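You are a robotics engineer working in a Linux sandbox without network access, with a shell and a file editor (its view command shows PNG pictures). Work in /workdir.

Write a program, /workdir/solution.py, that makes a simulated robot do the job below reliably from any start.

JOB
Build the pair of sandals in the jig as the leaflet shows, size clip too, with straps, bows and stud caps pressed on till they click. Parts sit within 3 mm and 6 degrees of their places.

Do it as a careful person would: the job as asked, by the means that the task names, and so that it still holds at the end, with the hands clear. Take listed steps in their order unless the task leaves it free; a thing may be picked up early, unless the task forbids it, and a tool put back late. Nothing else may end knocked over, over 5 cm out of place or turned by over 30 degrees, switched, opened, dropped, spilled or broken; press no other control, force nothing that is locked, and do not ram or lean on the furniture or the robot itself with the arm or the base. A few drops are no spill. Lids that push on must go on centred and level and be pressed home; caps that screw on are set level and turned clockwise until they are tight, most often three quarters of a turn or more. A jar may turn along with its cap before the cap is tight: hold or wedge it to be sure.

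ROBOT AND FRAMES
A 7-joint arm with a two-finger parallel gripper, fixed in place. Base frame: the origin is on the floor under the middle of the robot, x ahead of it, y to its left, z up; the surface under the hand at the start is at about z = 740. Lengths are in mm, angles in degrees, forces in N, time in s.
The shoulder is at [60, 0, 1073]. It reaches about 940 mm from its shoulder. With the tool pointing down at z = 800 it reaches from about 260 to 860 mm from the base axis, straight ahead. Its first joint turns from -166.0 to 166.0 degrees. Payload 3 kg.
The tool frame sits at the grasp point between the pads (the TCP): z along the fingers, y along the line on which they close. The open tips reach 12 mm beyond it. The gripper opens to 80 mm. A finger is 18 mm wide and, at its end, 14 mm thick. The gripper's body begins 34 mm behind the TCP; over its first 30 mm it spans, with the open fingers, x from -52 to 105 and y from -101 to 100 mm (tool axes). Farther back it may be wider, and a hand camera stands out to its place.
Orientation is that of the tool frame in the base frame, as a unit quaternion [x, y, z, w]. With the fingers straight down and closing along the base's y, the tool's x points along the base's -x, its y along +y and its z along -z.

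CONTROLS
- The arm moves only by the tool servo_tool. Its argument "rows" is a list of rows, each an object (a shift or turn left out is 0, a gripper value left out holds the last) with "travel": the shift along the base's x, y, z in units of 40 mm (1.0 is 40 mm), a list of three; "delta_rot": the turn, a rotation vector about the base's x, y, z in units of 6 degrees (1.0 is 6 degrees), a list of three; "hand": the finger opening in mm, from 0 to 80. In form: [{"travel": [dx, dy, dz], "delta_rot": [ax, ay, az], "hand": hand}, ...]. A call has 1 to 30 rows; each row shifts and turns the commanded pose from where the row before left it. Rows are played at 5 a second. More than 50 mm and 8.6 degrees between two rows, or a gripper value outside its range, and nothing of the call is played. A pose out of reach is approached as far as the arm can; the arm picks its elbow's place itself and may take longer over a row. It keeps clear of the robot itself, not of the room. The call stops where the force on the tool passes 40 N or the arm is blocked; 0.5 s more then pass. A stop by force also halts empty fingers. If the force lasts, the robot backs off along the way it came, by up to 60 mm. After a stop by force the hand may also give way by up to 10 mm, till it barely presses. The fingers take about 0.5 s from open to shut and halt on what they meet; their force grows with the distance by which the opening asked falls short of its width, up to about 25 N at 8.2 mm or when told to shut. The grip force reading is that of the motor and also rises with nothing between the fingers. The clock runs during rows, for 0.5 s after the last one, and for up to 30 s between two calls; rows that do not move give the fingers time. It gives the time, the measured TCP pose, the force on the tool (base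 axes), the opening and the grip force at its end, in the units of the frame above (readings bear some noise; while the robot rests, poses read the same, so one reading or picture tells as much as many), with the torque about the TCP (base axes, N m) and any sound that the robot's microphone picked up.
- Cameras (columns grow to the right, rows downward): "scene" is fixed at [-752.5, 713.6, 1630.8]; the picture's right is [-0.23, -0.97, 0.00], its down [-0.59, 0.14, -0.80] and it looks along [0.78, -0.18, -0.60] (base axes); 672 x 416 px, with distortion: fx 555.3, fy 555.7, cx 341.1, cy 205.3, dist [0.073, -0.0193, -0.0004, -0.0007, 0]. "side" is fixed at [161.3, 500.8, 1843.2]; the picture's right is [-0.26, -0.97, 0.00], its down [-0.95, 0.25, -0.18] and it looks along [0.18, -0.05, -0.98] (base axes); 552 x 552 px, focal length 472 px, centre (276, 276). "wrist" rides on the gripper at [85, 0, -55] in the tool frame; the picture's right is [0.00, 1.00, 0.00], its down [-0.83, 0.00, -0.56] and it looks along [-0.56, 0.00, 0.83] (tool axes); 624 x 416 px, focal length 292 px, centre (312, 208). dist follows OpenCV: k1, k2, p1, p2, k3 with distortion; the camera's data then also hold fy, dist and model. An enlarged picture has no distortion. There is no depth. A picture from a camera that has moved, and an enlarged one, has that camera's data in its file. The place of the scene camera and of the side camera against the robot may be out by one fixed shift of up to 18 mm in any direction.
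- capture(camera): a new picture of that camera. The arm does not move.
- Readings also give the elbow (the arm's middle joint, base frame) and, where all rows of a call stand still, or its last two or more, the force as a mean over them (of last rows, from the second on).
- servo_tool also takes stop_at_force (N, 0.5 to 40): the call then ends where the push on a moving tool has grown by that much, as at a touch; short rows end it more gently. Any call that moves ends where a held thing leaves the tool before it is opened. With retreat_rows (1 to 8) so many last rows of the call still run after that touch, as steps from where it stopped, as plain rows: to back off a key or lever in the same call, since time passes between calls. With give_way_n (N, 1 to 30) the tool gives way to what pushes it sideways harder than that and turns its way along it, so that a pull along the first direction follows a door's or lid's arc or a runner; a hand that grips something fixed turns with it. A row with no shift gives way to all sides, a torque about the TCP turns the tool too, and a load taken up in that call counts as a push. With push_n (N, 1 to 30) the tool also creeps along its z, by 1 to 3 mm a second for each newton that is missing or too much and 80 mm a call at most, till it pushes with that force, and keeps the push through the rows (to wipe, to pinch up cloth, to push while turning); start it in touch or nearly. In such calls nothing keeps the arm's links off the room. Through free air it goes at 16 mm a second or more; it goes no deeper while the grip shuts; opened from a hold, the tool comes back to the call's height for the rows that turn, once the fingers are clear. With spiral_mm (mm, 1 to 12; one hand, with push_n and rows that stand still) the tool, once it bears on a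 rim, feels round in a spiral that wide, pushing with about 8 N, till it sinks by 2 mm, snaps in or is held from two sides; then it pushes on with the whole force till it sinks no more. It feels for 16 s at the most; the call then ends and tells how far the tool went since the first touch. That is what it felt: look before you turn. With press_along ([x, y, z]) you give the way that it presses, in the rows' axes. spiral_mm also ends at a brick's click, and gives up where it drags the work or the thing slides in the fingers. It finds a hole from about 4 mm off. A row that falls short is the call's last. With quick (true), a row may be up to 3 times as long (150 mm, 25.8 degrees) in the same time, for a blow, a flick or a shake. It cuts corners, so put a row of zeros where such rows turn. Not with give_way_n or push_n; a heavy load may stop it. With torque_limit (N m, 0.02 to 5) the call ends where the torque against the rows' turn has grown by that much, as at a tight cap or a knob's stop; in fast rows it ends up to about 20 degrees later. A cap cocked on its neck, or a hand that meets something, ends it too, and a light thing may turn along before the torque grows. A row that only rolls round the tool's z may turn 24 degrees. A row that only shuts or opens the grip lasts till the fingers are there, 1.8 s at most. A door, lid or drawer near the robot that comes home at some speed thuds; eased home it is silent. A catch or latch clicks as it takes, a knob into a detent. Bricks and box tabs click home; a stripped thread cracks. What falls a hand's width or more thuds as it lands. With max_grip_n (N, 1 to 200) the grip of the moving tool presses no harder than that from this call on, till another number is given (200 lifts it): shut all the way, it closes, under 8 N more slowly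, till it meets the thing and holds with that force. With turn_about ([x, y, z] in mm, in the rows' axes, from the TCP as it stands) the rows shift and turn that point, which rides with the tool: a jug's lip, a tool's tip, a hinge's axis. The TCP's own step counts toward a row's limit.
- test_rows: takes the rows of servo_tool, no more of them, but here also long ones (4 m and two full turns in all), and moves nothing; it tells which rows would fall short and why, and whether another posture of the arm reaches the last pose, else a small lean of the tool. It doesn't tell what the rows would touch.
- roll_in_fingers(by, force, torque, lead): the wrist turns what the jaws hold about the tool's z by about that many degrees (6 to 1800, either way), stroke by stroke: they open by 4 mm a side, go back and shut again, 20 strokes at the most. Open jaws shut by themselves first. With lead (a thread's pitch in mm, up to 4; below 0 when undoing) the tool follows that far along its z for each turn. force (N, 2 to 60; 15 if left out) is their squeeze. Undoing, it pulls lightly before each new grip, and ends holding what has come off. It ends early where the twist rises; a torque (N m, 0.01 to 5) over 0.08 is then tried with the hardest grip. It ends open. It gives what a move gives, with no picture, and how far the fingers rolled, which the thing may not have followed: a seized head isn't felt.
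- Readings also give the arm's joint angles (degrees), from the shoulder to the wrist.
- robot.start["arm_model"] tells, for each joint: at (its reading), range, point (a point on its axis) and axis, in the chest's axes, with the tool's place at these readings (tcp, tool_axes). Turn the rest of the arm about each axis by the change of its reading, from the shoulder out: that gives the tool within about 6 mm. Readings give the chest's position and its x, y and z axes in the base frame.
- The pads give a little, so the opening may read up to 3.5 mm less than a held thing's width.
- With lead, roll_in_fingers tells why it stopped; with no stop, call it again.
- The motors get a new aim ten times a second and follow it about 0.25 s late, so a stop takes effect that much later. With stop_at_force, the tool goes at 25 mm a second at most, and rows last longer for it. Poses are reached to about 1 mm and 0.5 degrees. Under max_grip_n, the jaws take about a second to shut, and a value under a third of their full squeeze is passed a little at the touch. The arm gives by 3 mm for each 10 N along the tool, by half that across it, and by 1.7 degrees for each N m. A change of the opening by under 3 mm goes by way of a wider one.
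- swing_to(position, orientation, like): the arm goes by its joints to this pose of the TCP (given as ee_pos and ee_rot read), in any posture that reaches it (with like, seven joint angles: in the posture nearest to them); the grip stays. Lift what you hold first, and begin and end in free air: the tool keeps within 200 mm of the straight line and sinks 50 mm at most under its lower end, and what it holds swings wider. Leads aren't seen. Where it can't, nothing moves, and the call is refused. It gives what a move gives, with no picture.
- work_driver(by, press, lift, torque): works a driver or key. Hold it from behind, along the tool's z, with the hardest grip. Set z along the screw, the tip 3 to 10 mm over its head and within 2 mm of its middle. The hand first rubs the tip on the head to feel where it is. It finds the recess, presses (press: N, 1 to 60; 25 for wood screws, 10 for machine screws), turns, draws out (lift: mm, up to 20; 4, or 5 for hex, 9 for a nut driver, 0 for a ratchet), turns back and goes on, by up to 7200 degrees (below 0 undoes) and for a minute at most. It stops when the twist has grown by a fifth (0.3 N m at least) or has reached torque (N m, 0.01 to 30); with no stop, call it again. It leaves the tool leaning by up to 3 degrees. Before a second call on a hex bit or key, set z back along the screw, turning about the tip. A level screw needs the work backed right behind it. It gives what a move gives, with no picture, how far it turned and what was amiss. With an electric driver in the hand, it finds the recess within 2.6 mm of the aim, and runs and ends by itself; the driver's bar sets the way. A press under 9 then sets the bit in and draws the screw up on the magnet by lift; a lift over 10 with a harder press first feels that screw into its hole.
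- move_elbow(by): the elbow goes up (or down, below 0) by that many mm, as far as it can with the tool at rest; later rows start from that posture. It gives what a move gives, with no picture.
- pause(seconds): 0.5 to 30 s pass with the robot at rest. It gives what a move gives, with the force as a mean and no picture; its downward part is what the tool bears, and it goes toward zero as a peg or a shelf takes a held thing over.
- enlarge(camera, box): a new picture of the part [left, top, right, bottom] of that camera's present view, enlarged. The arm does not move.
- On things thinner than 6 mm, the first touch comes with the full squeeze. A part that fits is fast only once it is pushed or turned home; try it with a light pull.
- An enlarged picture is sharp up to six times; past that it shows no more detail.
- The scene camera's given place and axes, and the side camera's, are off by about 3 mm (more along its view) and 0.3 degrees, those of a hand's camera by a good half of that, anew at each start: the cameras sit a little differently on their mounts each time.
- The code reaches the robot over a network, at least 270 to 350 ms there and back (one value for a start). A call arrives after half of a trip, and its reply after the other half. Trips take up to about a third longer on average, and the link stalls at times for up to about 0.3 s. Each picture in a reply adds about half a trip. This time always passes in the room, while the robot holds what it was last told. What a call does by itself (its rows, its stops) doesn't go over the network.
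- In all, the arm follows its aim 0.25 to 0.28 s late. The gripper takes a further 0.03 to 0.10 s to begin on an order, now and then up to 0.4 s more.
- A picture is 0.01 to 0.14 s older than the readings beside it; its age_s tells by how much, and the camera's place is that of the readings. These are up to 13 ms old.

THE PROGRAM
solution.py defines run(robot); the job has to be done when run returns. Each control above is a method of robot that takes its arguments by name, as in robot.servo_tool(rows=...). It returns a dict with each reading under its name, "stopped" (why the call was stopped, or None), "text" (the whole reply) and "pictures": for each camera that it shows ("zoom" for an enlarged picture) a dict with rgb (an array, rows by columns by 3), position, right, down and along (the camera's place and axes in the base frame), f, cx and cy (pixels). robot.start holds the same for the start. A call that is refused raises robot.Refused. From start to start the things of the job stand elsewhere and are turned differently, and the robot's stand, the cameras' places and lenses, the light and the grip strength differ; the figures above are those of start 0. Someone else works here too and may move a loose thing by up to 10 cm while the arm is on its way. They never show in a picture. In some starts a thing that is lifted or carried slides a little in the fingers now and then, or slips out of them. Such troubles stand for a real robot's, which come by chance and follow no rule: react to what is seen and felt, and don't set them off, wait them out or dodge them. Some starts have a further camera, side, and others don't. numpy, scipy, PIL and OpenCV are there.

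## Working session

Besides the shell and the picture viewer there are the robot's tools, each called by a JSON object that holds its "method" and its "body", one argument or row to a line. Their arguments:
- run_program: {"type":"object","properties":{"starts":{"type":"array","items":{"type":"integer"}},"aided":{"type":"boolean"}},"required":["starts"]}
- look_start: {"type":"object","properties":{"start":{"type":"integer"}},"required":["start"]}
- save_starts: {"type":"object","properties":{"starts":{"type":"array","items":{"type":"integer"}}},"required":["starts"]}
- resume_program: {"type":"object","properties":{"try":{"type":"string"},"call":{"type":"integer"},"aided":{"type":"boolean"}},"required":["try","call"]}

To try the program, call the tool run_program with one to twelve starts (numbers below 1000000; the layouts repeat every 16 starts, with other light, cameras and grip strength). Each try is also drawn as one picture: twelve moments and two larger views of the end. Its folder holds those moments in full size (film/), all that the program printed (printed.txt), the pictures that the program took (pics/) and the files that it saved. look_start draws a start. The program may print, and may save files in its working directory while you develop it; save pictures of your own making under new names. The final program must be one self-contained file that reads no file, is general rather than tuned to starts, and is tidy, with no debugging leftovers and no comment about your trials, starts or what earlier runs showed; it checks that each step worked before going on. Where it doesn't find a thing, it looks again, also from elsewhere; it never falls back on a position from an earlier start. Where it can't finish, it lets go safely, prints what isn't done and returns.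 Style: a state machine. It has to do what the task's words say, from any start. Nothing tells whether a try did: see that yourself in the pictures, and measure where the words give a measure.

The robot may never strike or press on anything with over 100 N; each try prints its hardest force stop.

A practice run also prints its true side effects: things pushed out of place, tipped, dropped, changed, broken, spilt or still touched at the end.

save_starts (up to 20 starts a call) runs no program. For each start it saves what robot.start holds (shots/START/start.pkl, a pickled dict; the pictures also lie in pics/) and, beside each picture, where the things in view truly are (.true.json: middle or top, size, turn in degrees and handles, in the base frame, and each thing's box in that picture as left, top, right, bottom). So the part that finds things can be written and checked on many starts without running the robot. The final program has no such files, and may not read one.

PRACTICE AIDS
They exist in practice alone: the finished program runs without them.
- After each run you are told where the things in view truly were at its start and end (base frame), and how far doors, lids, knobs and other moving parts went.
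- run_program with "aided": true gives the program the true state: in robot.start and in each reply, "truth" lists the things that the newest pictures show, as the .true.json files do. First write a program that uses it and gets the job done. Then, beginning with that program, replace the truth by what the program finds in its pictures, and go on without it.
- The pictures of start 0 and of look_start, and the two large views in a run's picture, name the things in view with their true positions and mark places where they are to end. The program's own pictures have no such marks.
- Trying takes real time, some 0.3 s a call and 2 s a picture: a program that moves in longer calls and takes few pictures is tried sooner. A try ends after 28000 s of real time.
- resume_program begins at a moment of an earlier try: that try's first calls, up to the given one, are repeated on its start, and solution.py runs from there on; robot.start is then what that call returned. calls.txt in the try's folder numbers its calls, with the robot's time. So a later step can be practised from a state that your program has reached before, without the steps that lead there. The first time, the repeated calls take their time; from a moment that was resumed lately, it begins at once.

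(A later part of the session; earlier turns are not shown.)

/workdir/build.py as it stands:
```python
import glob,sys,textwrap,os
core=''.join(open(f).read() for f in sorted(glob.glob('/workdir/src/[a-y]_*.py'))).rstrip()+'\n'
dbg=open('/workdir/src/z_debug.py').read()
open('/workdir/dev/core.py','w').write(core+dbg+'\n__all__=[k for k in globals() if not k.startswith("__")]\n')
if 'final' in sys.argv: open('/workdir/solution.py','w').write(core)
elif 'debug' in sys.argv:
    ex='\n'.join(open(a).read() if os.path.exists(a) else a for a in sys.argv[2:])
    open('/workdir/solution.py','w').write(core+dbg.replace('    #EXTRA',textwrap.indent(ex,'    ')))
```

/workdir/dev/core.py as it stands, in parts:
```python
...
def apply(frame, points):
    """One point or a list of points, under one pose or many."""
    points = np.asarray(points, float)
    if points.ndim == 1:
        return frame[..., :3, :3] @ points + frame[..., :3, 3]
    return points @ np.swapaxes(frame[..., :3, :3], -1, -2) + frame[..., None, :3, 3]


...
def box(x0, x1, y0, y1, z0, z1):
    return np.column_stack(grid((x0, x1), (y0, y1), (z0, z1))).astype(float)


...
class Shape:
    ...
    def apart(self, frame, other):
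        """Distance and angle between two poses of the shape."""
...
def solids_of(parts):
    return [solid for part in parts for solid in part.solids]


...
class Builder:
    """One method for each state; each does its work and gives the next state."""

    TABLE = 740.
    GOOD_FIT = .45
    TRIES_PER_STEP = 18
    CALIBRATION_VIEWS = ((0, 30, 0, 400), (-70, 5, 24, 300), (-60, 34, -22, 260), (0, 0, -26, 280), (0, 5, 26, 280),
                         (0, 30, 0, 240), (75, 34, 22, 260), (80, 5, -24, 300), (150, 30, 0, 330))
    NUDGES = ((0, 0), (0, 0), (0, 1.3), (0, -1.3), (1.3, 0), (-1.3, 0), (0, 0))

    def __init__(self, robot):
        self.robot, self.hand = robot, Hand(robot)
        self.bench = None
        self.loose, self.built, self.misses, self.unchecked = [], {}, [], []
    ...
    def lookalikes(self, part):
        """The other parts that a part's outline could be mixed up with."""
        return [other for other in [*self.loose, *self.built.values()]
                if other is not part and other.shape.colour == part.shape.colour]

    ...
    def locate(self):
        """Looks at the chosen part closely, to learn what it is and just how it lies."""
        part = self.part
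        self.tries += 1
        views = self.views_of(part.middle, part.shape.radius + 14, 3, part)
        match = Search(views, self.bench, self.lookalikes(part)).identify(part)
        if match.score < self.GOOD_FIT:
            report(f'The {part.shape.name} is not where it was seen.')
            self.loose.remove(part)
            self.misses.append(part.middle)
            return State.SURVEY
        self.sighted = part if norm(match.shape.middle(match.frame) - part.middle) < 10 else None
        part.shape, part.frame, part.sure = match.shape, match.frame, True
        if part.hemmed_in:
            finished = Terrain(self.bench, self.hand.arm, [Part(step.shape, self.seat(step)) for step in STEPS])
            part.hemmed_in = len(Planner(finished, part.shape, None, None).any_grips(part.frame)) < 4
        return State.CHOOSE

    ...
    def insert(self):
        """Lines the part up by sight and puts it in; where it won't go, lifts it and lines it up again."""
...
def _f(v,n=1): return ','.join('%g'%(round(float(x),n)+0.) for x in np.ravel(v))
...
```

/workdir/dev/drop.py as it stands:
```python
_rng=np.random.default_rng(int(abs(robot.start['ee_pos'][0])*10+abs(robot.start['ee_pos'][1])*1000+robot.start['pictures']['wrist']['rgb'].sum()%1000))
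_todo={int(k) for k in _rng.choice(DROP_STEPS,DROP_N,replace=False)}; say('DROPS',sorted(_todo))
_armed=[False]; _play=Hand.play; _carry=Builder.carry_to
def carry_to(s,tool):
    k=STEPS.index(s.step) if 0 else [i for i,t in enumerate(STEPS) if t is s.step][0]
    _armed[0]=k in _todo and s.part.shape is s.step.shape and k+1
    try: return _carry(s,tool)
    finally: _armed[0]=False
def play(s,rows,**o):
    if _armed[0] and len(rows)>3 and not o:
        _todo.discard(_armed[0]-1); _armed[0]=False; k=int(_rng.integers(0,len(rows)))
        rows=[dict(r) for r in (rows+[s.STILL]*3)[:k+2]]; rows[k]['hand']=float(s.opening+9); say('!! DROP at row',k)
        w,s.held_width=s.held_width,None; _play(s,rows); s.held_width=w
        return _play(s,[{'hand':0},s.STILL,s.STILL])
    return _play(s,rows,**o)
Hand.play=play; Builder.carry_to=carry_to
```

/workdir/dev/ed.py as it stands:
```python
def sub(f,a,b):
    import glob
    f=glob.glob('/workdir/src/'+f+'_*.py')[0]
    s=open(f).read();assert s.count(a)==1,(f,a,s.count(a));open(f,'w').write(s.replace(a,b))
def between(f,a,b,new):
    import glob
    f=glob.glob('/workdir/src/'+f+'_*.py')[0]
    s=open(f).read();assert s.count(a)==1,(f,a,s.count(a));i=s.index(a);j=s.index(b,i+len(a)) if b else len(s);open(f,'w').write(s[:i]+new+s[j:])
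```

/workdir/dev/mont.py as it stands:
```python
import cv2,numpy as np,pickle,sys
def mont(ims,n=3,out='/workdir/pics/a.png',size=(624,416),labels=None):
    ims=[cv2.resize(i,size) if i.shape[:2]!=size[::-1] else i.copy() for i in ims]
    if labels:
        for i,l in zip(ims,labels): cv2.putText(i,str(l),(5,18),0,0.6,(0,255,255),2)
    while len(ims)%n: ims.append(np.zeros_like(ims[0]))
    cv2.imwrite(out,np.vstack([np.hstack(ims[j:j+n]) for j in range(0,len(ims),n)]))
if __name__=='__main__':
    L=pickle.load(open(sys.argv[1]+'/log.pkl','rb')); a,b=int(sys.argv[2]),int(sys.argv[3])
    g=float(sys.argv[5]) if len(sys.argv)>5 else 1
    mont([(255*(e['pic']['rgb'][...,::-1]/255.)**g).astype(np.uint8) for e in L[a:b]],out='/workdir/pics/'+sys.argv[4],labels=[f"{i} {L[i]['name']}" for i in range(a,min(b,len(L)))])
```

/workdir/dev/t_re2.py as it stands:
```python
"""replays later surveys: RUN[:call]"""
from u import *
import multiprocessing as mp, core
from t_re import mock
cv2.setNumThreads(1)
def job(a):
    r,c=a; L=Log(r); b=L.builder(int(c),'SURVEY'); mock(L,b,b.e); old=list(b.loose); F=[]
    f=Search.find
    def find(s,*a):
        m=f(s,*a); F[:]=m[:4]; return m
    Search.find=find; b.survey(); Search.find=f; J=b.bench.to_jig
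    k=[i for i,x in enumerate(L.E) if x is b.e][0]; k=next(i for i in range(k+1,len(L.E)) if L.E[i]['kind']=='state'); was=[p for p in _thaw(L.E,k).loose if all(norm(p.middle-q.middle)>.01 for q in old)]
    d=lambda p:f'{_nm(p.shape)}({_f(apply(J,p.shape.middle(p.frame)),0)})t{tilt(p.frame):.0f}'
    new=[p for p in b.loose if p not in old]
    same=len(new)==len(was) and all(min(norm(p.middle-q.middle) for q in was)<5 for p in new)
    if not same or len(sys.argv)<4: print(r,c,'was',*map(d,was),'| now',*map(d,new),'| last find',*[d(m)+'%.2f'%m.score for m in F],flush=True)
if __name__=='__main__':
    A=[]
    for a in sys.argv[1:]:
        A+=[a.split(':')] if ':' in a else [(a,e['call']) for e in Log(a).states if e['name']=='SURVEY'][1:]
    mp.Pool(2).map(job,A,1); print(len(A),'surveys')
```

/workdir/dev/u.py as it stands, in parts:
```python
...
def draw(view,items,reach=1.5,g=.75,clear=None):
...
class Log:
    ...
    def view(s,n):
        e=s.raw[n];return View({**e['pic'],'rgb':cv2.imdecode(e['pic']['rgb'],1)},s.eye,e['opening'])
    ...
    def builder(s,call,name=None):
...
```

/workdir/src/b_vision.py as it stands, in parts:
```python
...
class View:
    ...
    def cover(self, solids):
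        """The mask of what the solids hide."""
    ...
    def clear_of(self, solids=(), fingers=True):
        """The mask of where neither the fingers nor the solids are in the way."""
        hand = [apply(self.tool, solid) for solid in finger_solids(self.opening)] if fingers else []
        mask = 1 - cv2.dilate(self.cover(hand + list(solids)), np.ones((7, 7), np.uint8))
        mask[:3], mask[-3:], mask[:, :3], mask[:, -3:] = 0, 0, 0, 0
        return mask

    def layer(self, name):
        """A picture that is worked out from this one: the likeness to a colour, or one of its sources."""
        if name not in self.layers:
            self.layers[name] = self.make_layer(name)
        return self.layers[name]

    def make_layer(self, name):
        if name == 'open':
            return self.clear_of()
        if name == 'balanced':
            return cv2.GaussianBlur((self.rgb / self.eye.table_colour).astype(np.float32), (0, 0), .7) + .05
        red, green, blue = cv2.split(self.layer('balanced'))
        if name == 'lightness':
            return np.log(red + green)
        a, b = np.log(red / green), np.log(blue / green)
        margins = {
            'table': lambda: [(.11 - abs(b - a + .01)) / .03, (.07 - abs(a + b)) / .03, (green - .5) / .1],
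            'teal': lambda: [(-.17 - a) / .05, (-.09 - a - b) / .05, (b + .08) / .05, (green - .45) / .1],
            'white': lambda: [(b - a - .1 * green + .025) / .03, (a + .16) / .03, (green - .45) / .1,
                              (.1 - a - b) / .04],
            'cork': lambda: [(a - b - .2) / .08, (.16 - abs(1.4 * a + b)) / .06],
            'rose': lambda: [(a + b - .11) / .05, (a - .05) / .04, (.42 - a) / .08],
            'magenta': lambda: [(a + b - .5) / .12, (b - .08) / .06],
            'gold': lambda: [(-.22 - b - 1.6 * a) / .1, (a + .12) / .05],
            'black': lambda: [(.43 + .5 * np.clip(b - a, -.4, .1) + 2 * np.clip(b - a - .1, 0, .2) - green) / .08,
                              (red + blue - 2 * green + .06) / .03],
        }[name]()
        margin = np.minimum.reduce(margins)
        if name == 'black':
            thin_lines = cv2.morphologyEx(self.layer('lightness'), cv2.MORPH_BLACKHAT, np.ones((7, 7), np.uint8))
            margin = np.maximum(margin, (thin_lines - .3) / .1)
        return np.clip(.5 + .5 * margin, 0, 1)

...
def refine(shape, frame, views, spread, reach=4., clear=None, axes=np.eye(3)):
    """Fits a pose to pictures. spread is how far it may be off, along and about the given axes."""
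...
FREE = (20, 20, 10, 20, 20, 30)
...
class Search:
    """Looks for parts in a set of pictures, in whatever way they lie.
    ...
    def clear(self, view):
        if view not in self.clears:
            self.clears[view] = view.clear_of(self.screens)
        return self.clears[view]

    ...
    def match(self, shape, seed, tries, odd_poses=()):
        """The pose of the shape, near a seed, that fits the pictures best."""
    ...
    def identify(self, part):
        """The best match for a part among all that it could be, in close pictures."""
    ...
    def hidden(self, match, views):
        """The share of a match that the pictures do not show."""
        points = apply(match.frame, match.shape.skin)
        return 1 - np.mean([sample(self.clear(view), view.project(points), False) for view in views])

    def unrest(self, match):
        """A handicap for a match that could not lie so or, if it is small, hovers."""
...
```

View /workdir/pics/a.png

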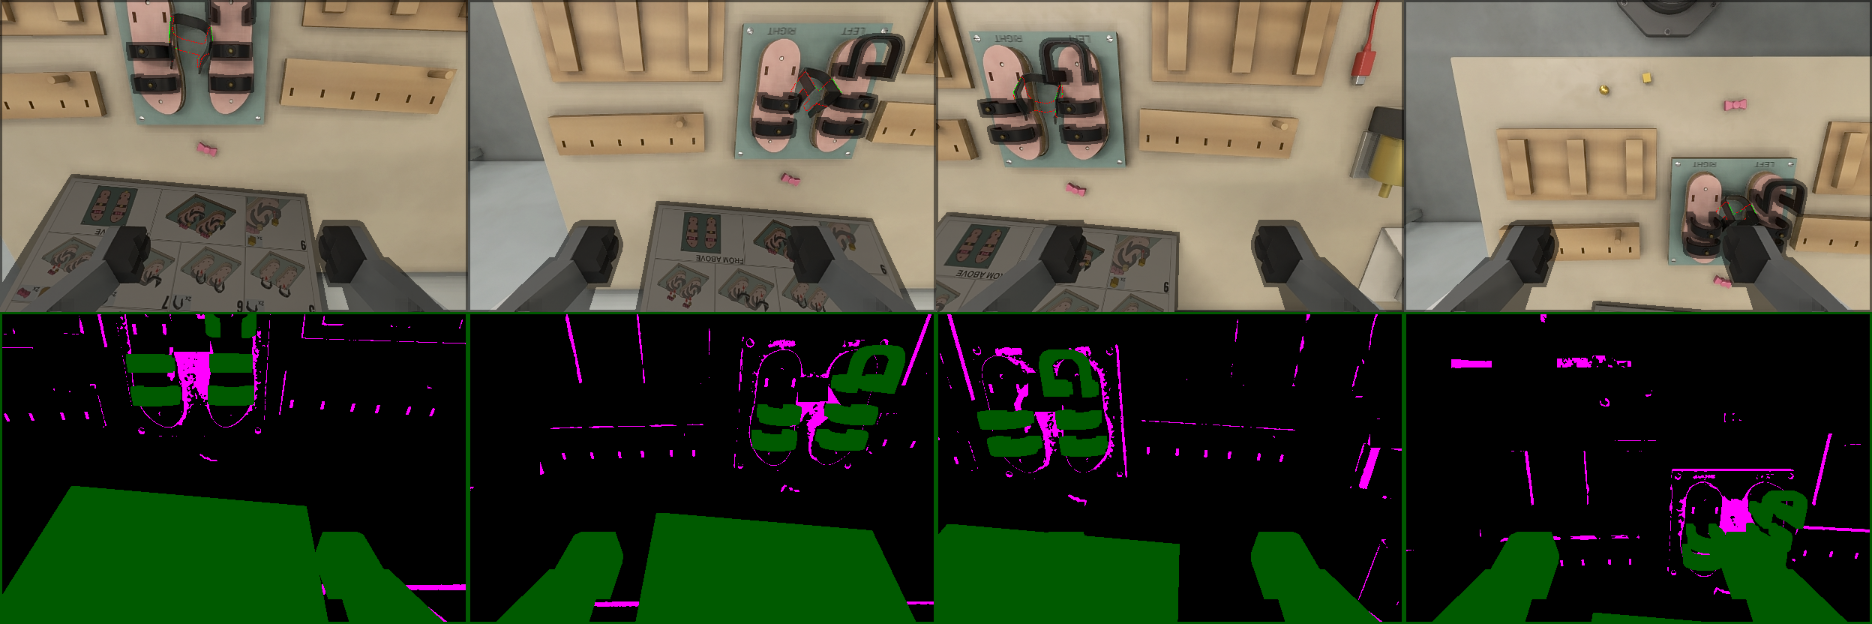

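```bash
cd /workdir/dev; cat > t_bk.py <<'EOF'
from u import *
for r in ['032_start%d'%k for k in range(56,64)]+['035_start%d'%k for k in (64,65,67,68,69)]+['031_start49','017_start23']:
    try: L=Log(r); E=[e for e in L.states if e['name']=='VERIFY'][10:15]; A=[[],[]]
    except Exception: continue
    for e in E:
        try: b=L.builder(e['call'],'VERIFY')
        except Exception: continue
        for v in (L.view(e['view']),L.view(e['view']+1)):
            st=v.cover(solids_of(p for p in b.built.values() if p.shape.colour=='black'))&v.clear_of(solids_of(p for p in b.built.values() if p.shape.small))
            fl=v.cover([apply(L.jig,box(-22,22,-60,60,15,15))])&v.clear_of(solids_of(b.built.values()))
            for a,m in zip(A,(cv2.erode(st,np.ones((5,5),np.uint8)),fl)): a.append(np.c_[v.layer('balanced')[m>0],v.layer('black')[m>0]])
    if not A[0]: continue
    o=[r]
    for a in A:
        R,G,B,K=np.vstack(a).T; q=lambda x:_f(np.percentile(x,(3,50,97)),2)
        o+=['| g',q(G),'a',q(np.log(R/G)),'a+b',q(np.log(R*B/G/G)),'blk %.2f'%(K>.5).mean()]
    print(*o)
EOF
python3 t_bk.py
```

```text
032_start56 | g 0.13,0.26,0.6 a -0.13,-0.03,0.23 a+b -0.11,0.07,0.28 blk 0.90 | g 0.4,0.57,0.71 a -0.27,-0.24,-0.2 a+b -0.19,-0.16,-0.13 blk 0.10
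032_start57 | g 0.16,0.3,0.69 a -0.13,-0.03,0.24 a+b -0.11,0.09,0.29 blk 0.88 | g 0.47,0.65,0.74 a -0.27,-0.24,-0.2 a+b -0.18,-0.15,-0.11 blk 0.16
032_start58 | g 0.14,0.26,0.59 a -0.16,-0.02,0.24 a+b -0.12,0.09,0.3 blk 0.90 | g 0.41,0.56,0.68 a -0.26,-0.24,-0.22 a+b -0.18,-0.15,-0.12 blk 0.23
032_start59 | g 0.14,0.28,0.66 a -0.17,-0.03,0.23 a+b -0.14,0.07,0.28 blk 0.89 | g 0.43,0.6,0.74 a -0.28,-0.24,-0.2 a+b -0.21,-0.17,-0.14 blk 0.05
032_start60 | g 0.13,0.26,0.58 a -0.18,-0.04,0.23 a+b -0.14,0.08,0.29 blk 0.91 | g 0.42,0.6,0.74 a -0.28,-0.26,-0.21 a+b -0.2,-0.16,-0.13 blk 0.08
032_start61 | g 0.15,0.28,0.62 a -0.13,-0.03,0.24 a+b -0.12,0.07,0.28 blk 0.90 | g 0.44,0.63,0.77 a -0.26,-0.23,-0.2 a+b -0.2,-0.17,-0.14 blk 0.04
032_start62 | g 0.16,0.31,0.72 a -0.13,-0.01,0.27 a+b -0.11,0.11,0.32 blk 0.86 | g 0.49,0.66,0.83 a -0.25,-0.23,-0.2 a+b -0.16,-0.14,-0.1 blk 0.23
032_start63 | g 0.13,0.25,0.57 a -0.15,-0.03,0.24 a+b -0.11,0.09,0.3 blk 0.92 | g 0.41,0.57,0.69 a -0.26,-0.24,-0.21 a+b -0.18,-0.15,-0.1 blk 0.40
035_start64 | g 0.16,0.3,0.69 a -0.15,-0.01,0.25 a+b -0.11,0.1,0.31 blk 0.86 | g 0.5,0.66,0.81 a -0.27,-0.24,-0.21 a+b -0.17,-0.14,-0.11 blk 0.19
035_start65 | g 0.12,0.25,0.6 a -0.13,-0.02,0.29 a+b -0.12,0.09,0.31 blk 0.91 | g 0.41,0.59,0.74 a -0.25,-0.23,-0.2 a+b -0.17,-0.14,-0.1 blk 0.37
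035_start67 | g 0.15,0.29,0.76 a -0.16,-0.04,0.23 a+b -0.11,0.08,0.3 blk 0.88 | g 0.48,0.65,0.8 a -0.28,-0.25,-0.22 a+b -0.19,-0.16,-0.12 blk 0.06
035_start68 | g 0.12,0.27,0.67 a -0.14,-0.04,0.26 a+b -0.14,0.08,0.29 blk 0.92 | g 0.17,0.47,0.69 a -0.26,-0.23,0.12 a+b -0.19,-0.15,0.08 blk 0.52
035_start69 | g 0.15,0.28,0.6 a -0.14,-0.02,0.23 a+b -0.12,0.07,0.28 blk 0.90 | g 0.43,0.6,0.74 a -0.26,-0.24,-0.21 a+b -0.19,-0.16,-0.14 blk 0.06
031_start49 | g 0.11,0.26,0.61 a -0.11,-0.03,0.26 a+b -0.09,0.08,0.3 blk 0.91 | g 0.52,0.65,0.75 a -0.28,-0.24,-0.21 a+b -0.19,-0.15,-0.12 blk 0.03
017_start23 | g 0.16,0.3,0.78 a -0.15,-0.02,0.24 a+b -0.13,0.08,0.3 blk 0.84 | g 0.45,0.62,0.75 a -0.28,-0.25,-0.2 a+b -0.19,-0.16,-0.11 blk 0.12
```

```bash
cd /workdir && python3 - <<'EOF'
import sys; sys.path.insert(0,'/workdir/dev')
from ed import *
sub('b','(red + blue - 2 * green + .06) / .03],','(red + blue - 2 * green + .06) / .03, np.maximum((a + .185) / .03, (.33 - green) / .05)],')
EOF
python3 build.py; cd dev; python3 t_bk.py | awk '{print $1,$10,$19}' | tr '\n' ';'; echo; python3 t_re2.py 035_start68:654 035_start68:742; cat t_id.py
```

```text
032_start56 0.90 0.01;032_start57 0.88 0.00;032_start58 0.90 0.00;032_start59 0.88 0.01;032_start60 0.91 0.01;032_start61 0.89 0.01;032_start62 0.85 0.01;032_start63 0.92 0.00;035_start64 0.85 0.00;035_start65 0.91 0.01;035_start67 0.87 0.00;035_start68 0.91 0.31;035_start69 0.89 0.00;031_start49 0.91 0.00;017_start23 0.84 0.01;
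035_start68 742 was inst(-47,-61,15)t88 | now heel(6,-11,33)t61 | last find heel(6,-11,33)t610.64 inst(-502,5,23)t1160.40 toe (-50,-60,21)t880.33 toe (-480,68,26)t1470.33
035_start68 654 was toe (-480,80,22)t138 | now heel(5,-8,36)t69 | last find toe (-480,80,22)t1380.46 toe (-506,4,21)t1540.42 heel(5,-8,36)t690.37 toe (-73,26,34)t1520.36
2 surveys
from u import *
for r in sys.argv[1:]:
    L=Log(r); S=L.states; out=[]
    for k,e in enumerate(S[:-1]):
        if e['name']!='LOCATE': continue
        b=L.builder(e['call'],'LOCATE'); p=b.part
        if p.shape.small: continue
        n=S[k+1]; views=[L.view(i) for i in range(e['view'],n['view'])]
        if len(views)<3: continue
        b.bench.__dict__.setdefault('rails',[])
        t=time.time(); m=Search(views,b.bench,b.lookalikes(p)).identify(p); t=time.time()-t
        q=_thaw(L.E,[i for i,x in enumerate(L.E) if x is n][0]).part
        d,a=m.shape.apart(m.frame,q.frame)
        if m.shape is not q.shape or d>.7 or a>2 or m.score<.55: print(r,e['call'],e['view'],_nm(q.shape),_p(b.bench.to_jig@q.frame),'->',_nm(m.shape),'%.2f'%m.score,_p(b.bench.to_jig@m.frame),'%.1f %.1f'%(d,a))
        out.append(t)
    print(r,len(out),'time %.1f max %.1f'%(np.mean(out),max(out)))
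```

```bash
cd /workdir/dev; (python3 t_id.py 033_start57 035_start64 035_start69 | cut -c1-170 &  python3 t_id.py 033_start60 033_start62 035_start65 | cut -c1-170; wait); cat t_sv.py | head -40
```

```text
033_start60 386 114 toe  70.6,36.8,57.6/-171.8,0.1,152 -> inst 0.22 80.3,65.5,78.1/39.9,-36.5,-142.4 34.2 46.7
033_start60 392 117 inst 64.6,23.2,11.5/98.6,0,0.1 -> inst 0.52 64.9,24.1,9.7/98.4,0,0.1 2.1 0.2
033_start60 398 120 inst 64.6,23.2,11.5/98.6,0,0.1 -> toe  0.16 70.3,14.3,54.2/93.5,0,152.1 5.4 152.1
033_start60 424 133 inst 34.8,78.3,15.8/-30.7,54.3,30.5 -> inst 0.33 66.3,50.1,24.5/-100,88,-2.8 5.4 106.2
033_start60 450 146 toe  61,31.3,50.4/178.2,-42.8,105.3 -> inst 0.60 46.8,20.9,57.7/177.3,-45.1,175.7 14.0 71.0
033_start60 456 149 toe  61,31.3,50.4/178.2,-42.8,105.3 -> toe  0.00 -80.3,-640.3,-739.4/44.9,0,0.1 1026.8 121.2
033_start60 482 162 heel -38.4,-12,24.9/78.5,-55.2,80.3 -> inst 0.15 -49.8,17.9,68.1/7.6,29.8,138.8 26.9 89.9
033_start60 508 175 toe  39.3,69.4,21.3/-16.3,57.3,19.5 -> inst 0.57 24.5,52.1,64.4/-0.4,-29,163.2 12.6 94.2
033_start60 534 188 inst -74.9,20.8,64.3/-88.9,3.4,158.6 -> toe  0.14 -45.7,22,36.2/-102.5,-62.6,159.1 19.7 67.3
033_start60 560 201 inst 30.7,20.5,60/1.5,33.5,149.5 -> inst 0.47 57.4,20.7,60.8/-178.4,-33.4,152.1 0.8 58.5
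033_start60 566 204 inst 30.8,26.7,59.7/176.9,-34.9,-144.6 -> heel 0.34 35.8,-23.3,45.6/176.4,49.1,0 45.4 153.8
033_start60 21 time 0.6 max 1.3
033_start62 450 121 inst -261.3,125.1,5.8/16.3,0.1,0 -> inst 0.50 -261.3,125.1,5.8/16.3,0.1,0 0.0 0.0
033_start62 483 129 inst 232.3,54.6,6.1/-2.5,-2.9,6.1 -> inst 0.51 232.3,54.6,6.1/-2.5,-2.9,6.1 0.0 0.0
033_start62 17 time 0.8 max 1.5
035_start65 772 213 inst 253.1,70.3,5.6/-0.2,0,0 -> inst 0.54 253.1,70.3,5.6/-0.2,0,0 0.0 0.0
035_start65 28 time 0.7 max 1.4
033_start57 321 91 inst -256.9,69.6,5.8/179.3,0.1,-0.1 -> inst 0.46 -256.9,69.6,5.8/179.3,0.1,-0.1 0.0 0.0
033_start57 15 time 0.8 max 1.3
035_start64 515 139 inst -257.3,70.2,5.7/-0.5,-0.1,0 -> inst 0.42 -256.7,70.4,5.7/179.3,0,0 0.6 0.2
035_start64 541 152 inst -257.2,70.4,5.8/179.2,0.1,0 -> inst 0.41 -256.6,70.4,6.1/179.1,0.1,0 0.7 0.0
035_start64 567 165 inst -2.2,-62.5,24.1/176.7,88.1,-0.6 -> toe  0.00 120.5,-540.9,-739/44.9,-0.1,0.1 902.8 98.2
035_start64 593 178 toe  -5,19.6,57.2/97.1,-22.9,141.6 -> heel 0.09 -1.2,-6,19.6/123.3,-89.9,128.2 25.2 76.6
035_start64 620 191 inst -256.7,70.3,5.5/-0.4,-0.1,0 -> inst 0.47 -256.7,70.3,5.5/-0.4,-0.1,0 0.0 0.0
035_start64 27 time 0.8 max 1.3
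035_start69 19 time 0.7 max 1.2
from u import *
import multiprocessing as mp
cv2.setNumThreads(1)
def sv(d):
    L=Log(d);a=[e for e in L.states if e['name']=='SURVEY'][0];V=[L.view(n) for n in range(a['view'],(L.states+[dict(view=len(L.raw))])[[e is a for e in L.states].index(True)+1]['view'])]
    b=Builder.__new__(Builder);b.bench=Bench(L.jig);b.loose=[];b.built={};b.misses=[];b.surveys=b.tries=0
    class H:
        arm=L.arm;it=iter(V+V[:2])
        def look(s,*a): return next(s.it)
        def can_reach(s,T): return True
        def __getattr__(s,n): return lambda *a,**k:np.eye(4)
    b.hand=H();t=time.time();b.survey();T=L.start.get('truth') or [];o=[]
    for tr in T:
        P=[p for p in b.loose if any(sh.name in tr['name'] for sh in family_of(p.shape))]
        p=min(P,key=lambda p:norm(p.middle-tr['centre']),default=None)
        if not p or norm(p.middle-tr['centre'])>7 or p.shape.radius>25 and p.shape.name not in tr['name']: o.append(f"MISS {tr['name']} {_f(apply(b.bench.to_jig,tr['centre']),0)} {p and _nm(p.shape)} {p and _f(p.middle-tr['centre'],0)}")
    X=[f'{_nm(p.shape)}({_f(apply(b.bench.to_jig,p.middle),0)})' for p in b.loose if min(norm(p.middle-tr['centre']) for tr in T)>7]
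    print(d,'%.0fs'%(time.time()-t),len(b.loose),*o,'extra',*X,''.join(_nm(p.shape)[4:] for p in b.loose),flush=True)
    B=b.bench.__dict__;pickle.dump((B,[(_SH.index(p.shape),p.frame) for p in b.loose],L.start),open(f'/tmp/sv_{d}.pkl','wb'))
    return hmap(b.terrain())[40:400,50:650]
if __name__=='__main__':
    D=sys.argv[1:] or ['011_start0','012_start1']+[f'014_start{k}' for k in (2,4,5,6,7,10,13,14,15)]
    mont(mp.Pool(2).map(sv,D,1),3,size=(600,360),labels=D)
```

```bash
cd /workdir/dev; grep -h -- "-> inst" ../runs/03[2-5]_start*/out.txt | grep -o "inst:[0-9.]*" | sort | uniq -c | awk '{printf "%s×%s ",$2,$1}' | sed 's/inst://g'; python3 - <<'EOF'
from u import *
ims=[]
for r,c in (('035_start64',515),('033_start57',321)):
    L=Log(r); b=L.builder(c,'LOCATE'); p=b.part; V=[L.view(b.e['view']+k) for k in range(3)]
    S=Search(V,b.bench,b.lookalikes(p)); m=S.identify(p); print(m.score,refine(m.shape,m.frame,V,FREE,1,[S.clear(v) for v in V]).score,S.hidden(m,V),S.unrest(m),[round(refine(m.shape,m.frame,[v],[.01]*6,1,[S.clear(v)]).score,2) for v in V])
    ims+=[draw(v,[(m.shape,m.frame)],clear=S.clear(v)) for v in V]
mont(ims,3)
EOF
```

```text
0.07×1 0.12×1 0.13×1 0.17×1 0.22×1 0.24×1 0.25×1 0.28×1 0.41×1 0.42×1 0.46×2 0.47×3 0.48×2 0.49×1 0.50×1 0.51×1 0.52×1 0.54×1 0.55×3 0.56×3 0.57×2 0.58×4 0.59×1 0.60×2 0.61×2 0.62×3 0.63×2 0.65×1 0.66×1 0.67×6 0.68×2 0.69×1 0.70×3 0.73×1 0.74×1 0.75×1 0.76×1 0.78×1 0.79×1 0.4218470622031143 0.43111936666470146 0.0 0.0 [np.float64(0.39), np.float64(0.39), np.float64(0.44)]
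0.4586592613693813 0.4725101363798828 0.0 0.0 [np.float64(0.46), np.float64(0.43), np.float64(0.4)]
```

View /workdir/pics/a.png

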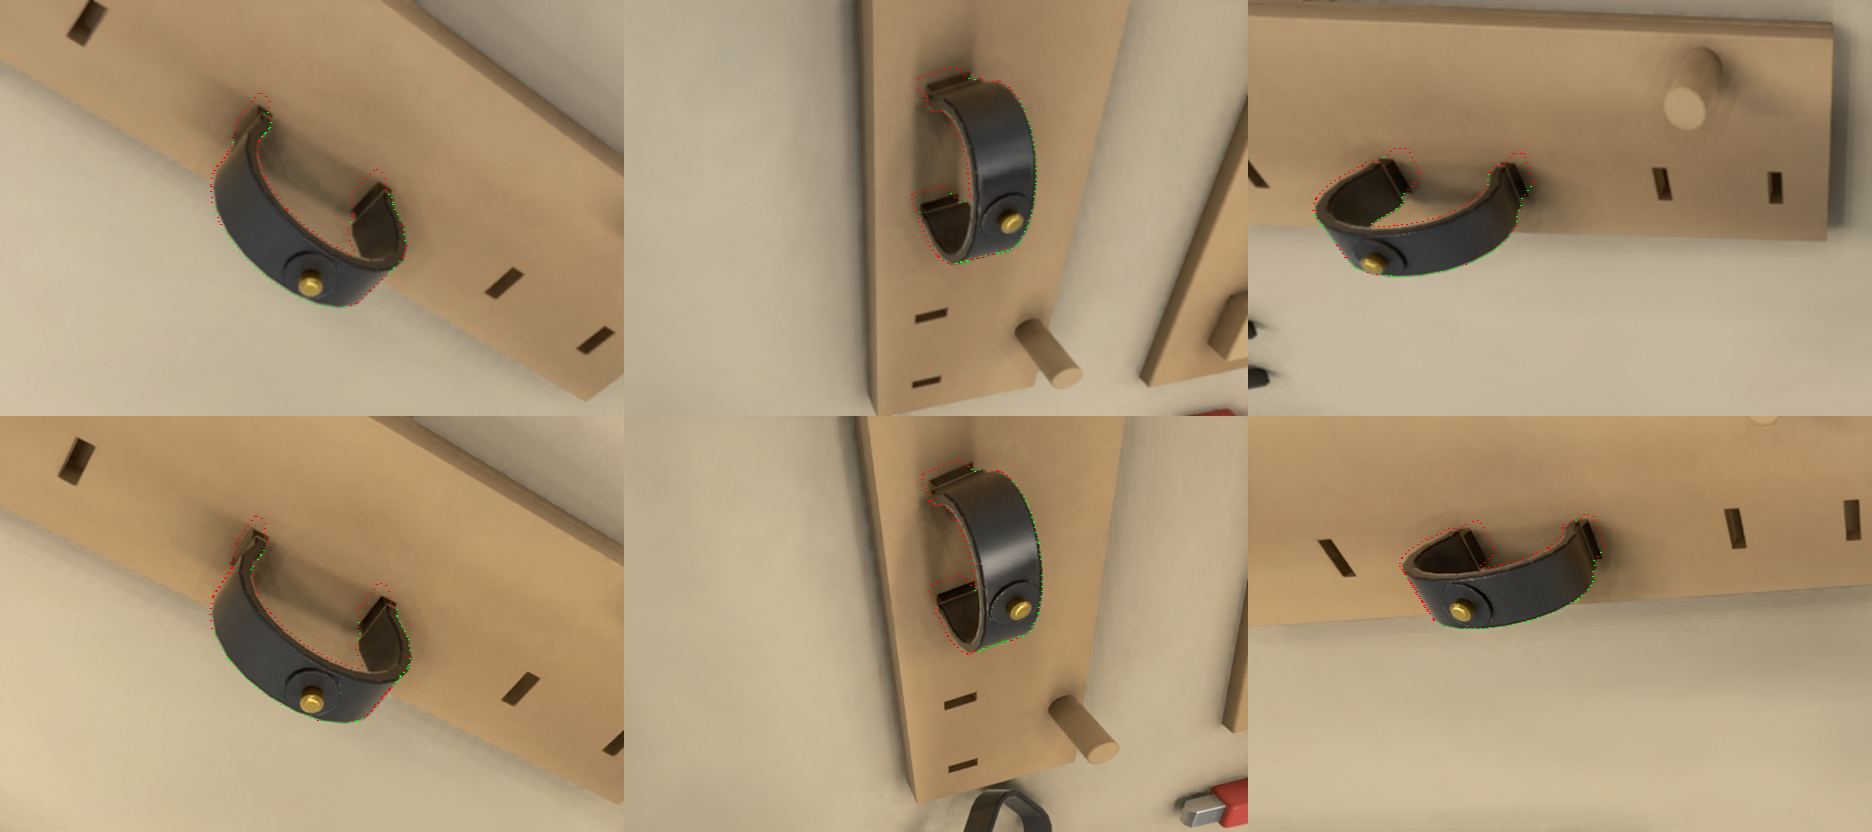

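```bash
cd /workdir && python3 - <<'EOF'
import sys; sys.path.insert(0,'/workdir/dev')
from ed import *
sub('e','''        if match.score < self.GOOD_FIT:
''','''        distance, angle = match.shape.apart(match.frame, part.frame)
        as_before = match.shape is part.shape and distance < 3 and angle < 10
        if match.score < (self.FAIR_FIT if as_before else self.GOOD_FIT):
''')
sub('e','    GOOD_FIT = .45\n','    GOOD_FIT, FAIR_FIT = .45, .35\n')
EOF
cp -r src src_035; python3 build.py debug "RESUME=('035_start67',747)"; cd dev; python3 t_sv.py 035_start64 035_start65 035_start66 035_start67 035_start68 035_start69 033_start56 033_start57 033_start58 033_start60 033_start62 033_start63 | cut -c1-150
```

```text
035_start64 15s 17 extra stud(-201,-198,4) RLLRRL
035_start65 17s 17 extra stud(-122,-204,5) RLRLRL
035_start66 15s 17 extra stud(-92,-205,5) RLRLRL
035_start67 18s 17 extra stud(-58,-145,4) RLLRRL
035_start68 19s 17 extra stud(203,-203,6) LRLRLR
035_start69 17s 17 extra stud(23,-174,5) LRRLRL
033_start56 19s 17 extra stud(75,155,4) LRRLLR
033_start57 18s 17 extra stud(53,-175,5) RLLRRL
033_start58 17s 17 extra stud(23,136,5) LRLRRL
033_start60 17s 17 extra stud(-223,-199,5) RLLRRL
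033_start63 17s 17 extra stud(324,-195,6) LRLRRL
033_start62 18s 17 extra stud(-123,15,5) LRRLRL
```

{"method": "resume_program", "body": {
  "try": "035_start67",
  "call": 747,
  "aided": true
}}

```text
start 67: the program ran to its end; ended at 1793 s after 280 calls; force stops 0; side effects: none; picture: runs/036_start67/film.png
truly, at the start (base frame, mm): rubber outsole middle [538.0, 320.0, 772.0], turned -44.0 degrees; cork midsole middle [182.0, 594.0, 766.0], turned -43.0 degrees; pink footbed middle [668.0, 195.0, 762.0], turned -44.0 degrees; rubber outsole middle [248.0, 534.0, 772.0], turned -43.0 degrees; cork midsole middle [603.0, 258.0, 766.0], turned -44.0 degrees; pink footbed middle [116.0, 655.0, 762.0], turned -43.0 degrees; size clip middle [476.0, 238.0, 747.0], turned 115.0 degrees; heel strap middle [383.0, 713.0, 748.0], turned 134.0 degrees; instep strap middle [298.0, 726.0, 774.0], turned -46.0 degrees; toe strap middle [499.0, 699.0, 762.0], turned 155.0 degrees; pink bow middle [411.0, 322.0, 745.0], turned -37.0 degrees; gold stud cap middle [309.0, 402.0, 746.0], turned -149.0 degrees; heel strap middle [679.0, 507.0, 748.0], turned -117.0 degrees; instep strap middle [721.0, 370.0, 774.0], turned -44.0 degrees; toe strap middle [744.0, 438.0, 762.0], turned -10.0 degrees; pink bow middle [349.0, 356.0, 745.0], turned 113.0 degrees
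truly, at the end (base frame, mm): rubber outsole middle [440.0, 535.0, 764.0], turned -45.0 degrees; cork midsole middle [440.0, 535.0, 765.0], turned -45.0 degrees; pink footbed middle [440.0, 535.0, 773.0], turned -45.0 degrees; rubber outsole middle [506.0, 468.0, 764.0], turned -44.0 degrees; cork midsole middle [506.0, 468.0, 765.0], turned -44.0 degrees; pink footbed middle [506.0, 468.0, 773.0], turned -44.0 degrees; size clip middle [385.0, 481.0, 810.0], turned 135.0 degrees; heel strap middle [400.0, 496.0, 788.0], turned -45.0 degrees; instep strap middle [438.0, 534.0, 790.0], turned -45.0 degrees; toe strap middle [464.0, 560.0, 784.0], turned 135.0 degrees; pink bow middle [531.0, 493.0, 808.0], turned -50.0 degrees; gold stud cap middle [505.0, 466.0, 821.0], turned -173.0 degrees; heel strap middle [468.0, 428.0, 788.0], turned -44.0 degrees; instep strap middle [505.0, 466.0, 790.0], turned -44.0 degrees; toe strap middle [531.0, 493.0, 784.0], turned -44.0 degrees; pink bow middle [464.0, 560.0, 808.0], turned 135.0 degrees
Both sandals are built.
```

```bash
cd /workdir && python3 build.py debug "DROP_STEPS=range(4,17); DROP_N=4" dev/drop.py
```

```text
(no output)
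```

{"method": "run_program", "body": {
  "starts": [70,71,72,73,74,75],
  "aided": true
}}

```text
start 70: the program ran to its end; ended at 1877 s after 1028 calls; force stops 0; side effects: none; picture: runs/037_start70/film.png
truly, at the start (base frame, mm): rubber outsole middle [603.0, 256.0, 772.0], turned -44.0 degrees; cork midsole middle [312.0, 543.0, 766.0], turned -46.0 degrees; pink footbed middle [732.0, 131.0, 762.0], turned -44.0 degrees; rubber outsole middle [374.0, 478.0, 772.0], turned -46.0 degrees; cork midsole middle [667.0, 194.0, 766.0], turned -44.0 degrees; pink footbed middle [249.0, 608.0, 762.0], turned -46.0 degrees; size clip middle [592.0, 99.0, 747.0], turned 107.0 degrees; heel strap middle [572.0, 608.0, 748.0], turned 40.0 degrees; instep strap middle [419.0, 651.0, 774.0], turned -41.0 degrees; toe strap middle [623.0, 560.0, 762.0], turned 127.0 degrees; pink bow middle [482.0, 299.0, 745.0], turned -56.0 degrees; gold stud cap middle [210.0, 498.0, 746.0], turned 88.0 degrees; heel strap middle [648.0, 465.0, 755.0], turned -65.0 degrees; instep strap middle [767.0, 314.0, 774.0], turned -46.0 degrees; toe strap middle [897.0, 300.0, 762.0], turned -10.0 degrees; pink bow middle [845.0, 365.0, 745.0], turned 94.0 degrees
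truly, at the end (base frame, mm): rubber outsole middle [511.0, 466.0, 764.0], turned -45.0 degrees; cork midsole middle [511.0, 466.0, 765.0], turned -45.0 degrees; pink footbed middle [511.0, 466.0, 773.0], turned -45.0 degrees; rubber outsole middle [579.0, 398.0, 764.0], turned -44.0 degrees; cork midsole middle [579.0, 398.0, 765.0], turned -44.0 degrees; pink footbed middle [579.0, 398.0, 773.0], turned -44.0 degrees; size clip middle [457.0, 413.0, 810.0], turned 135.0 degrees; heel strap middle [472.0, 427.0, 788.0], turned -45.0 degrees; instep strap middle [510.0, 465.0, 790.0], turned -46.0 degrees; toe strap middle [536.0, 491.0, 784.0], turned 135.0 degrees; pink bow middle [536.0, 491.0, 808.0], turned -45.0 degrees; gold stud cap middle [510.0, 465.0, 821.0], turned 62.0 degrees; heel strap middle [541.0, 358.0, 788.0], turned -44.0 degrees; instep strap middle [578.0, 396.0, 790.0], turned -44.0 degrees; toe strap middle [603.0, 423.0, 784.0], turned 136.0 degrees; pink bow middle [603.0, 423.0, 808.0], turned -44.0 degrees
Both sandals are built.

start 71: the program ran to its end; ended at 1990 s after 1093 calls; force stops 0; side effects: none; picture: runs/037_start71/film.png
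truly, at the start (base frame, mm): rubber outsole middle [505.0, 224.0, 772.0], turned -46.0 degrees; cork midsole middle [182.0, 532.0, 766.0], turned -49.0 degrees; pink footbed middle [629.0, 94.0, 762.0], turned -46.0 degrees; rubber outsole middle [241.0, 465.0, 772.0], turned -49.0 degrees; cork midsole middle [567.0, 159.0, 766.0], turned -46.0 degrees; pink footbed middle [123.0, 600.0, 762.0], turned -49.0 degrees; size clip middle [535.0, 511.0, 747.0], turned 95.0 degrees; heel strap middle [303.0, 750.0, 748.0], turned 49.0 degrees; instep strap middle [318.0, 614.0, 774.0], turned -42.0 degrees; toe strap middle [396.0, 739.0, 762.0], turned 63.0 degrees; pink bow middle [330.0, 287.0, 745.0], turned -64.0 degrees; gold stud cap middle [69.0, 471.0, 746.0], turned 121.0 degrees; heel strap middle [836.0, 247.0, 748.0], turned 114.0 degrees; instep strap middle [671.0, 279.0, 774.0], turned -49.0 degrees; toe strap middle [793.0, 315.0, 762.0], turned 122.0 degrees; pink bow middle [248.0, 329.0, 745.0], turned -159.0 degrees
truly, at the end (base frame, mm): rubber outsole middle [406.0, 429.0, 764.0], turned -45.0 degrees; cork midsole middle [406.0, 429.0, 765.0], turned -45.0 degrees; pink footbed middle [406.0, 429.0, 773.0], turned -45.0 degrees; rubber outsole middle [473.0, 362.0, 764.0], turned -46.0 degrees; cork midsole middle [473.0, 362.0, 765.0], turned -46.0 degrees; pink footbed middle [473.0, 362.0, 773.0], turned -46.0 degrees; size clip middle [352.0, 376.0, 810.0], turned -44.0 degrees; heel strap middle [367.0, 390.0, 788.0], turned -44.0 degrees; instep strap middle [405.0, 428.0, 790.0], turned -45.0 degrees; toe strap middle [431.0, 454.0, 784.0], turned 134.0 degrees; pink bow middle [431.0, 454.0, 808.0], turned -46.0 degrees; gold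 stud cap middle [472.0, 360.0, 821.0], turned 75.0 degrees; heel strap middle [434.0, 323.0, 788.0], turned -46.0 degrees; instep strap middle [472.0, 360.0, 790.0], turned 134.0 degrees; toe strap middle [498.0, 386.0, 784.0], turned 134.0 degrees; pink bow middle [498.0, 386.0, 808.0], turned -46.0 degrees
Both sandals are built.

start 72: the program ran to its end; ended at 1847 s after 1004 calls; force stops 0; side effects: none; picture: runs/037_start72/film.png
truly, at the start (base frame, mm): rubber outsole middle [598.0, 181.0, 772.0], turned -53.0 degrees; cork midsole middle [297.0, 488.0, 766.0], turned -45.0 degrees; pink footbed middle [706.0, 38.0, 762.0], turned -53.0 degrees; rubber outsole middle [361.0, 424.0, 772.0], turned -45.0 degrees; cork midsole middle [652.0, 110.0, 766.0], turned -53.0 degrees; pink footbed middle [233.0, 552.0, 762.0], turned -45.0 degrees; size clip middle [186.0, 449.0, 747.0], turned 161.0 degrees; heel strap middle [513.0, 681.0, 748.0], turned -39.0 degrees; instep strap middle [409.0, 610.0, 774.0], turned -46.0 degrees; toe strap middle [678.0, 454.0, 762.0], turned 62.0 degrees; pink bow middle [237.0, 392.0, 745.0], turned -103.0 degrees; gold stud cap middle [422.0, 215.0, 746.0], turned -25.0 degrees; heel strap middle [579.0, 555.0, 748.0], turned -145.0 degrees; instep strap middle [766.0, 227.0, 774.0], turned -47.0 degrees; toe strap middle [781.0, 346.0, 762.0], turned -85.0 degrees; pink bow middle [327.0, 302.0, 745.0], turned -89.0 degrees
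truly, at the end (base frame, mm): rubber outsole middle [511.0, 394.0, 764.0], turned -45.0 degrees; cork midsole middle [510.0, 393.0, 765.0], turned -45.0 degrees; pink footbed middle [510.0, 393.0, 773.0], turned -45.0 degrees; rubber outsole middle [579.0, 327.0, 764.0], turned -44.0 degrees; cork midsole middle [579.0, 328.0, 765.0], turned -44.0 degrees; pink footbed middle [579.0, 328.0, 773.0], turned -44.0 degrees; size clip middle [457.0, 339.0, 810.0], turned 136.0 degrees; heel strap middle [541.0, 288.0, 788.0], turned -45.0 degrees; instep strap middle [509.0, 392.0, 790.0], turned -45.0 degrees; toe strap middle [604.0, 353.0, 784.0], turned -44.0 degrees; pink bow middle [604.0, 353.0, 808.0], turned -45.0 degrees; gold stud cap middle [578.0, 326.0, 821.0], turned -40.0 degrees; heel strap middle [471.0, 354.0, 788.0], turned -45.0 degrees; instep strap middle [578.0, 326.0, 790.0], turned -44.0 degrees; toe strap middle [535.0, 418.0, 784.0], turned -45.0 degrees; pink bow middle [535.0, 418.0, 808.0], turned -46.0 degrees
Both sandals are built.

start 73: the program ran to its end; ended at 2242 s after 1202 calls; force stops 0; side effects: none; picture: runs/037_start73/film.png
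truly, at the start (base frame, mm): rubber outsole middle [418.0, 297.0, 772.0], turned -44.0 degrees; cork midsole middle [123.0, 594.0, 766.0], turned -38.0 degrees; pink footbed middle [549.0, 173.0, 762.0], turned -44.0 degrees; rubber outsole middle [194.0, 539.0, 772.0], turned -38.0 degrees; cork midsole middle [483.0, 235.0, 766.0], turned -44.0 degrees; pink footbed middle [52.0, 650.0, 762.0], turned -38.0 degrees; size clip middle [529.0, 509.0, 747.0], turned -172.0 degrees; heel strap middle [117.0, 812.0, 748.0], turned -14.0 degrees; instep strap middle [235.0, 698.0, 774.0], turned -45.0 degrees; toe strap middle [303.0, 770.0, 762.0], turned 169.0 degrees; pink bow middle [240.0, 370.0, 745.0], turned 17.0 degrees; gold stud cap middle [524.0, 562.0, 746.0], turned 51.0 degrees; heel strap middle [690.0, 443.0, 748.0], turned -132.0 degrees; instep strap middle [604.0, 321.0, 774.0], turned -43.0 degrees; toe strap middle [397.0, 150.0, 762.0], turned -91.0 degrees; pink bow middle [300.0, 234.0, 745.0], turned -152.0 degrees
truly, at the end (base frame, mm): rubber outsole middle [335.0, 500.0, 764.0], turned -45.0 degrees; cork midsole middle [334.0, 499.0, 765.0], turned -45.0 degrees; pink footbed middle [335.0, 499.0, 773.0], turned -45.0 degrees; rubber outsole middle [402.0, 434.0, 764.0], turned -45.0 degrees; cork midsole middle [403.0, 434.0, 765.0], turned -45.0 degrees; pink footbed middle [402.0, 434.0, 773.0], turned -45.0 degrees; size clip middle [281.0, 445.0, 810.0], turned 136.0 degrees; heel strap middle [363.0, 395.0, 788.0], turned -45.0 degrees; instep strap middle [333.0, 498.0, 790.0], turned -45.0 degrees; toe strap middle [359.0, 524.0, 784.0], turned -44.0 degrees; pink bow middle [428.0, 459.0, 808.0], turned 134.0 degrees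; gold stud cap middle [401.0, 433.0, 821.0], turned 148.0 degrees; heel strap middle [295.0, 460.0, 788.0], turned -45.0 degrees; instep strap middle [401.0, 433.0, 790.0], turned 134.0 degrees; toe strap middle [428.0, 459.0, 784.0], turned -45.0 degrees; pink bow middle [359.0, 524.0, 808.0], turned 136.0 degrees
Both sandals are built.

start 74: the program ran to its end; ended at 1693 s after 951 calls; force stops 0; side effects: none; picture: runs/037_start74/film.png
truly, at the start (base frame, mm): rubber outsole middle [416.0, 359.0, 772.0], turned -40.0 degrees; cork midsole middle [102.0, 667.0, 766.0], turned -57.0 degrees; pink footbed middle [553.0, 243.0, 762.0], turned -40.0 degrees; rubber outsole middle [151.0, 591.0, 772.0], turned -57.0 degrees; cork midsole middle [484.0, 301.0, 766.0], turned -40.0 degrees; pink footbed middle [53.0, 742.0, 762.0], turned -57.0 degrees; size clip middle [266.0, 448.0, 747.0], turned -125.0 degrees; heel strap middle [269.0, 794.0, 756.0], turned -30.0 degrees; instep strap middle [235.0, 769.0, 774.0], turned -45.0 degrees; toe strap middle [353.0, 744.0, 762.0], turned 165.0 degrees; pink bow middle [294.0, 409.0, 745.0], turned 51.0 degrees; gold stud cap middle [214.0, 447.0, 746.0], turned 12.0 degrees; heel strap middle [677.0, 497.0, 748.0], turned 16.0 degrees; instep strap middle [619.0, 402.0, 774.0], turned -45.0 degrees; toe strap middle [737.0, 475.0, 762.0], turned -146.0 degrees; pink bow middle [530.0, 579.0, 745.0], turned 44.0 degrees
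truly, at the end (base frame, mm): rubber outsole middle [333.0, 570.0, 764.0], turned -44.0 degrees; cork midsole middle [333.0, 570.0, 765.0], turned -45.0 degrees; pink footbed middle [333.0, 570.0, 773.0], turned -44.0 degrees; rubber outsole middle [402.0, 504.0, 764.0], turned -44.0 degrees; cork midsole middle [402.0, 504.0, 765.0], turned -44.0 degrees; pink footbed middle [402.0, 504.0, 773.0], turned -44.0 degrees; size clip middle [280.0, 515.0, 810.0], turned -45.0 degrees; heel strap middle [294.0, 531.0, 788.0], turned -44.0 degrees; instep strap middle [332.0, 569.0, 790.0], turned 135.0 degrees; toe strap middle [358.0, 595.0, 784.0], turned 135.0 degrees; pink bow middle [427.0, 529.0, 808.0], turned 121.0 degrees; gold stud cap middle [401.0, 502.0, 821.0], turned 10.0 degrees; heel strap middle [364.0, 464.0, 788.0], turned -45.0 degrees; instep strap middle [401.0, 502.0, 790.0], turned -44.0 degrees; toe strap middle [427.0, 529.0, 784.0], turned -45.0 degrees; pink bow middle [358.0, 595.0, 808.0], turned 136.0 degrees
Both sandals are built.

start 75: the program ran to its end; ended at 1952 s after 1083 calls; force stops 0; side effects: none; picture: runs/037_start75/film.png
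truly, at the start (base frame, mm): rubber outsole middle [496.0, 303.0, 772.0], turned -50.0 degrees; cork midsole middle [160.0, 573.0, 766.0], turned -40.0 degrees; pink footbed middle [611.0, 164.0, 762.0], turned -50.0 degrees; rubber outsole middle [228.0, 515.0, 772.0], turned -40.0 degrees; cork midsole middle [553.0, 234.0, 766.0], turned -50.0 degrees; pink footbed middle [91.0, 632.0, 762.0], turned -40.0 degrees; size clip middle [248.0, 434.0, 747.0], turned 34.0 degrees; heel strap middle [418.0, 704.0, 748.0], turned -52.0 degrees; instep strap middle [306.0, 680.0, 774.0], turned -40.0 degrees; toe strap middle [510.0, 595.0, 762.0], turned -113.0 degrees; pink bow middle [381.0, 305.0, 745.0], turned 79.0 degrees; gold stud cap middle [576.0, 522.0, 746.0], turned 119.0 degrees; heel strap middle [754.0, 342.0, 748.0], turned 66.0 degrees; instep strap middle [657.0, 346.0, 774.0], turned -45.0 degrees; toe strap middle [636.0, 472.0, 762.0], turned 90.0 degrees; pink bow middle [328.0, 385.0, 745.0], turned 110.0 degrees
truly, at the end (base frame, mm): rubber outsole middle [405.0, 501.0, 764.0], turned -45.0 degrees; cork midsole middle [404.0, 500.0, 765.0], turned -45.0 degrees; pink footbed middle [404.0, 501.0, 773.0], turned -45.0 degrees; rubber outsole middle [474.0, 433.0, 764.0], turned -45.0 degrees; cork midsole middle [474.0, 433.0, 765.0], turned -45.0 degrees; pink footbed middle [474.0, 433.0, 773.0], turned -45.0 degrees; size clip middle [350.0, 447.0, 810.0], turned 134.0 degrees; heel strap middle [365.0, 462.0, 788.0], turned -46.0 degrees; instep strap middle [403.0, 499.0, 790.0], turned -45.0 degrees; toe strap middle [429.0, 525.0, 784.0], turned -45.0 degrees; pink bow middle [499.0, 458.0, 808.0], turned 136.0 degrees; gold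 stud cap middle [403.0, 499.0, 821.0], turned 103.0 degrees; heel strap middle [435.0, 394.0, 788.0], turned -45.0 degrees; instep strap middle [473.0, 431.0, 790.0], turned -45.0 degrees; toe strap middle [499.0, 458.0, 784.0], turned -45.0 degrees; pink bow middle [429.0, 525.0, 808.0], turned 135.0 degrees
Both sandals are built.
```

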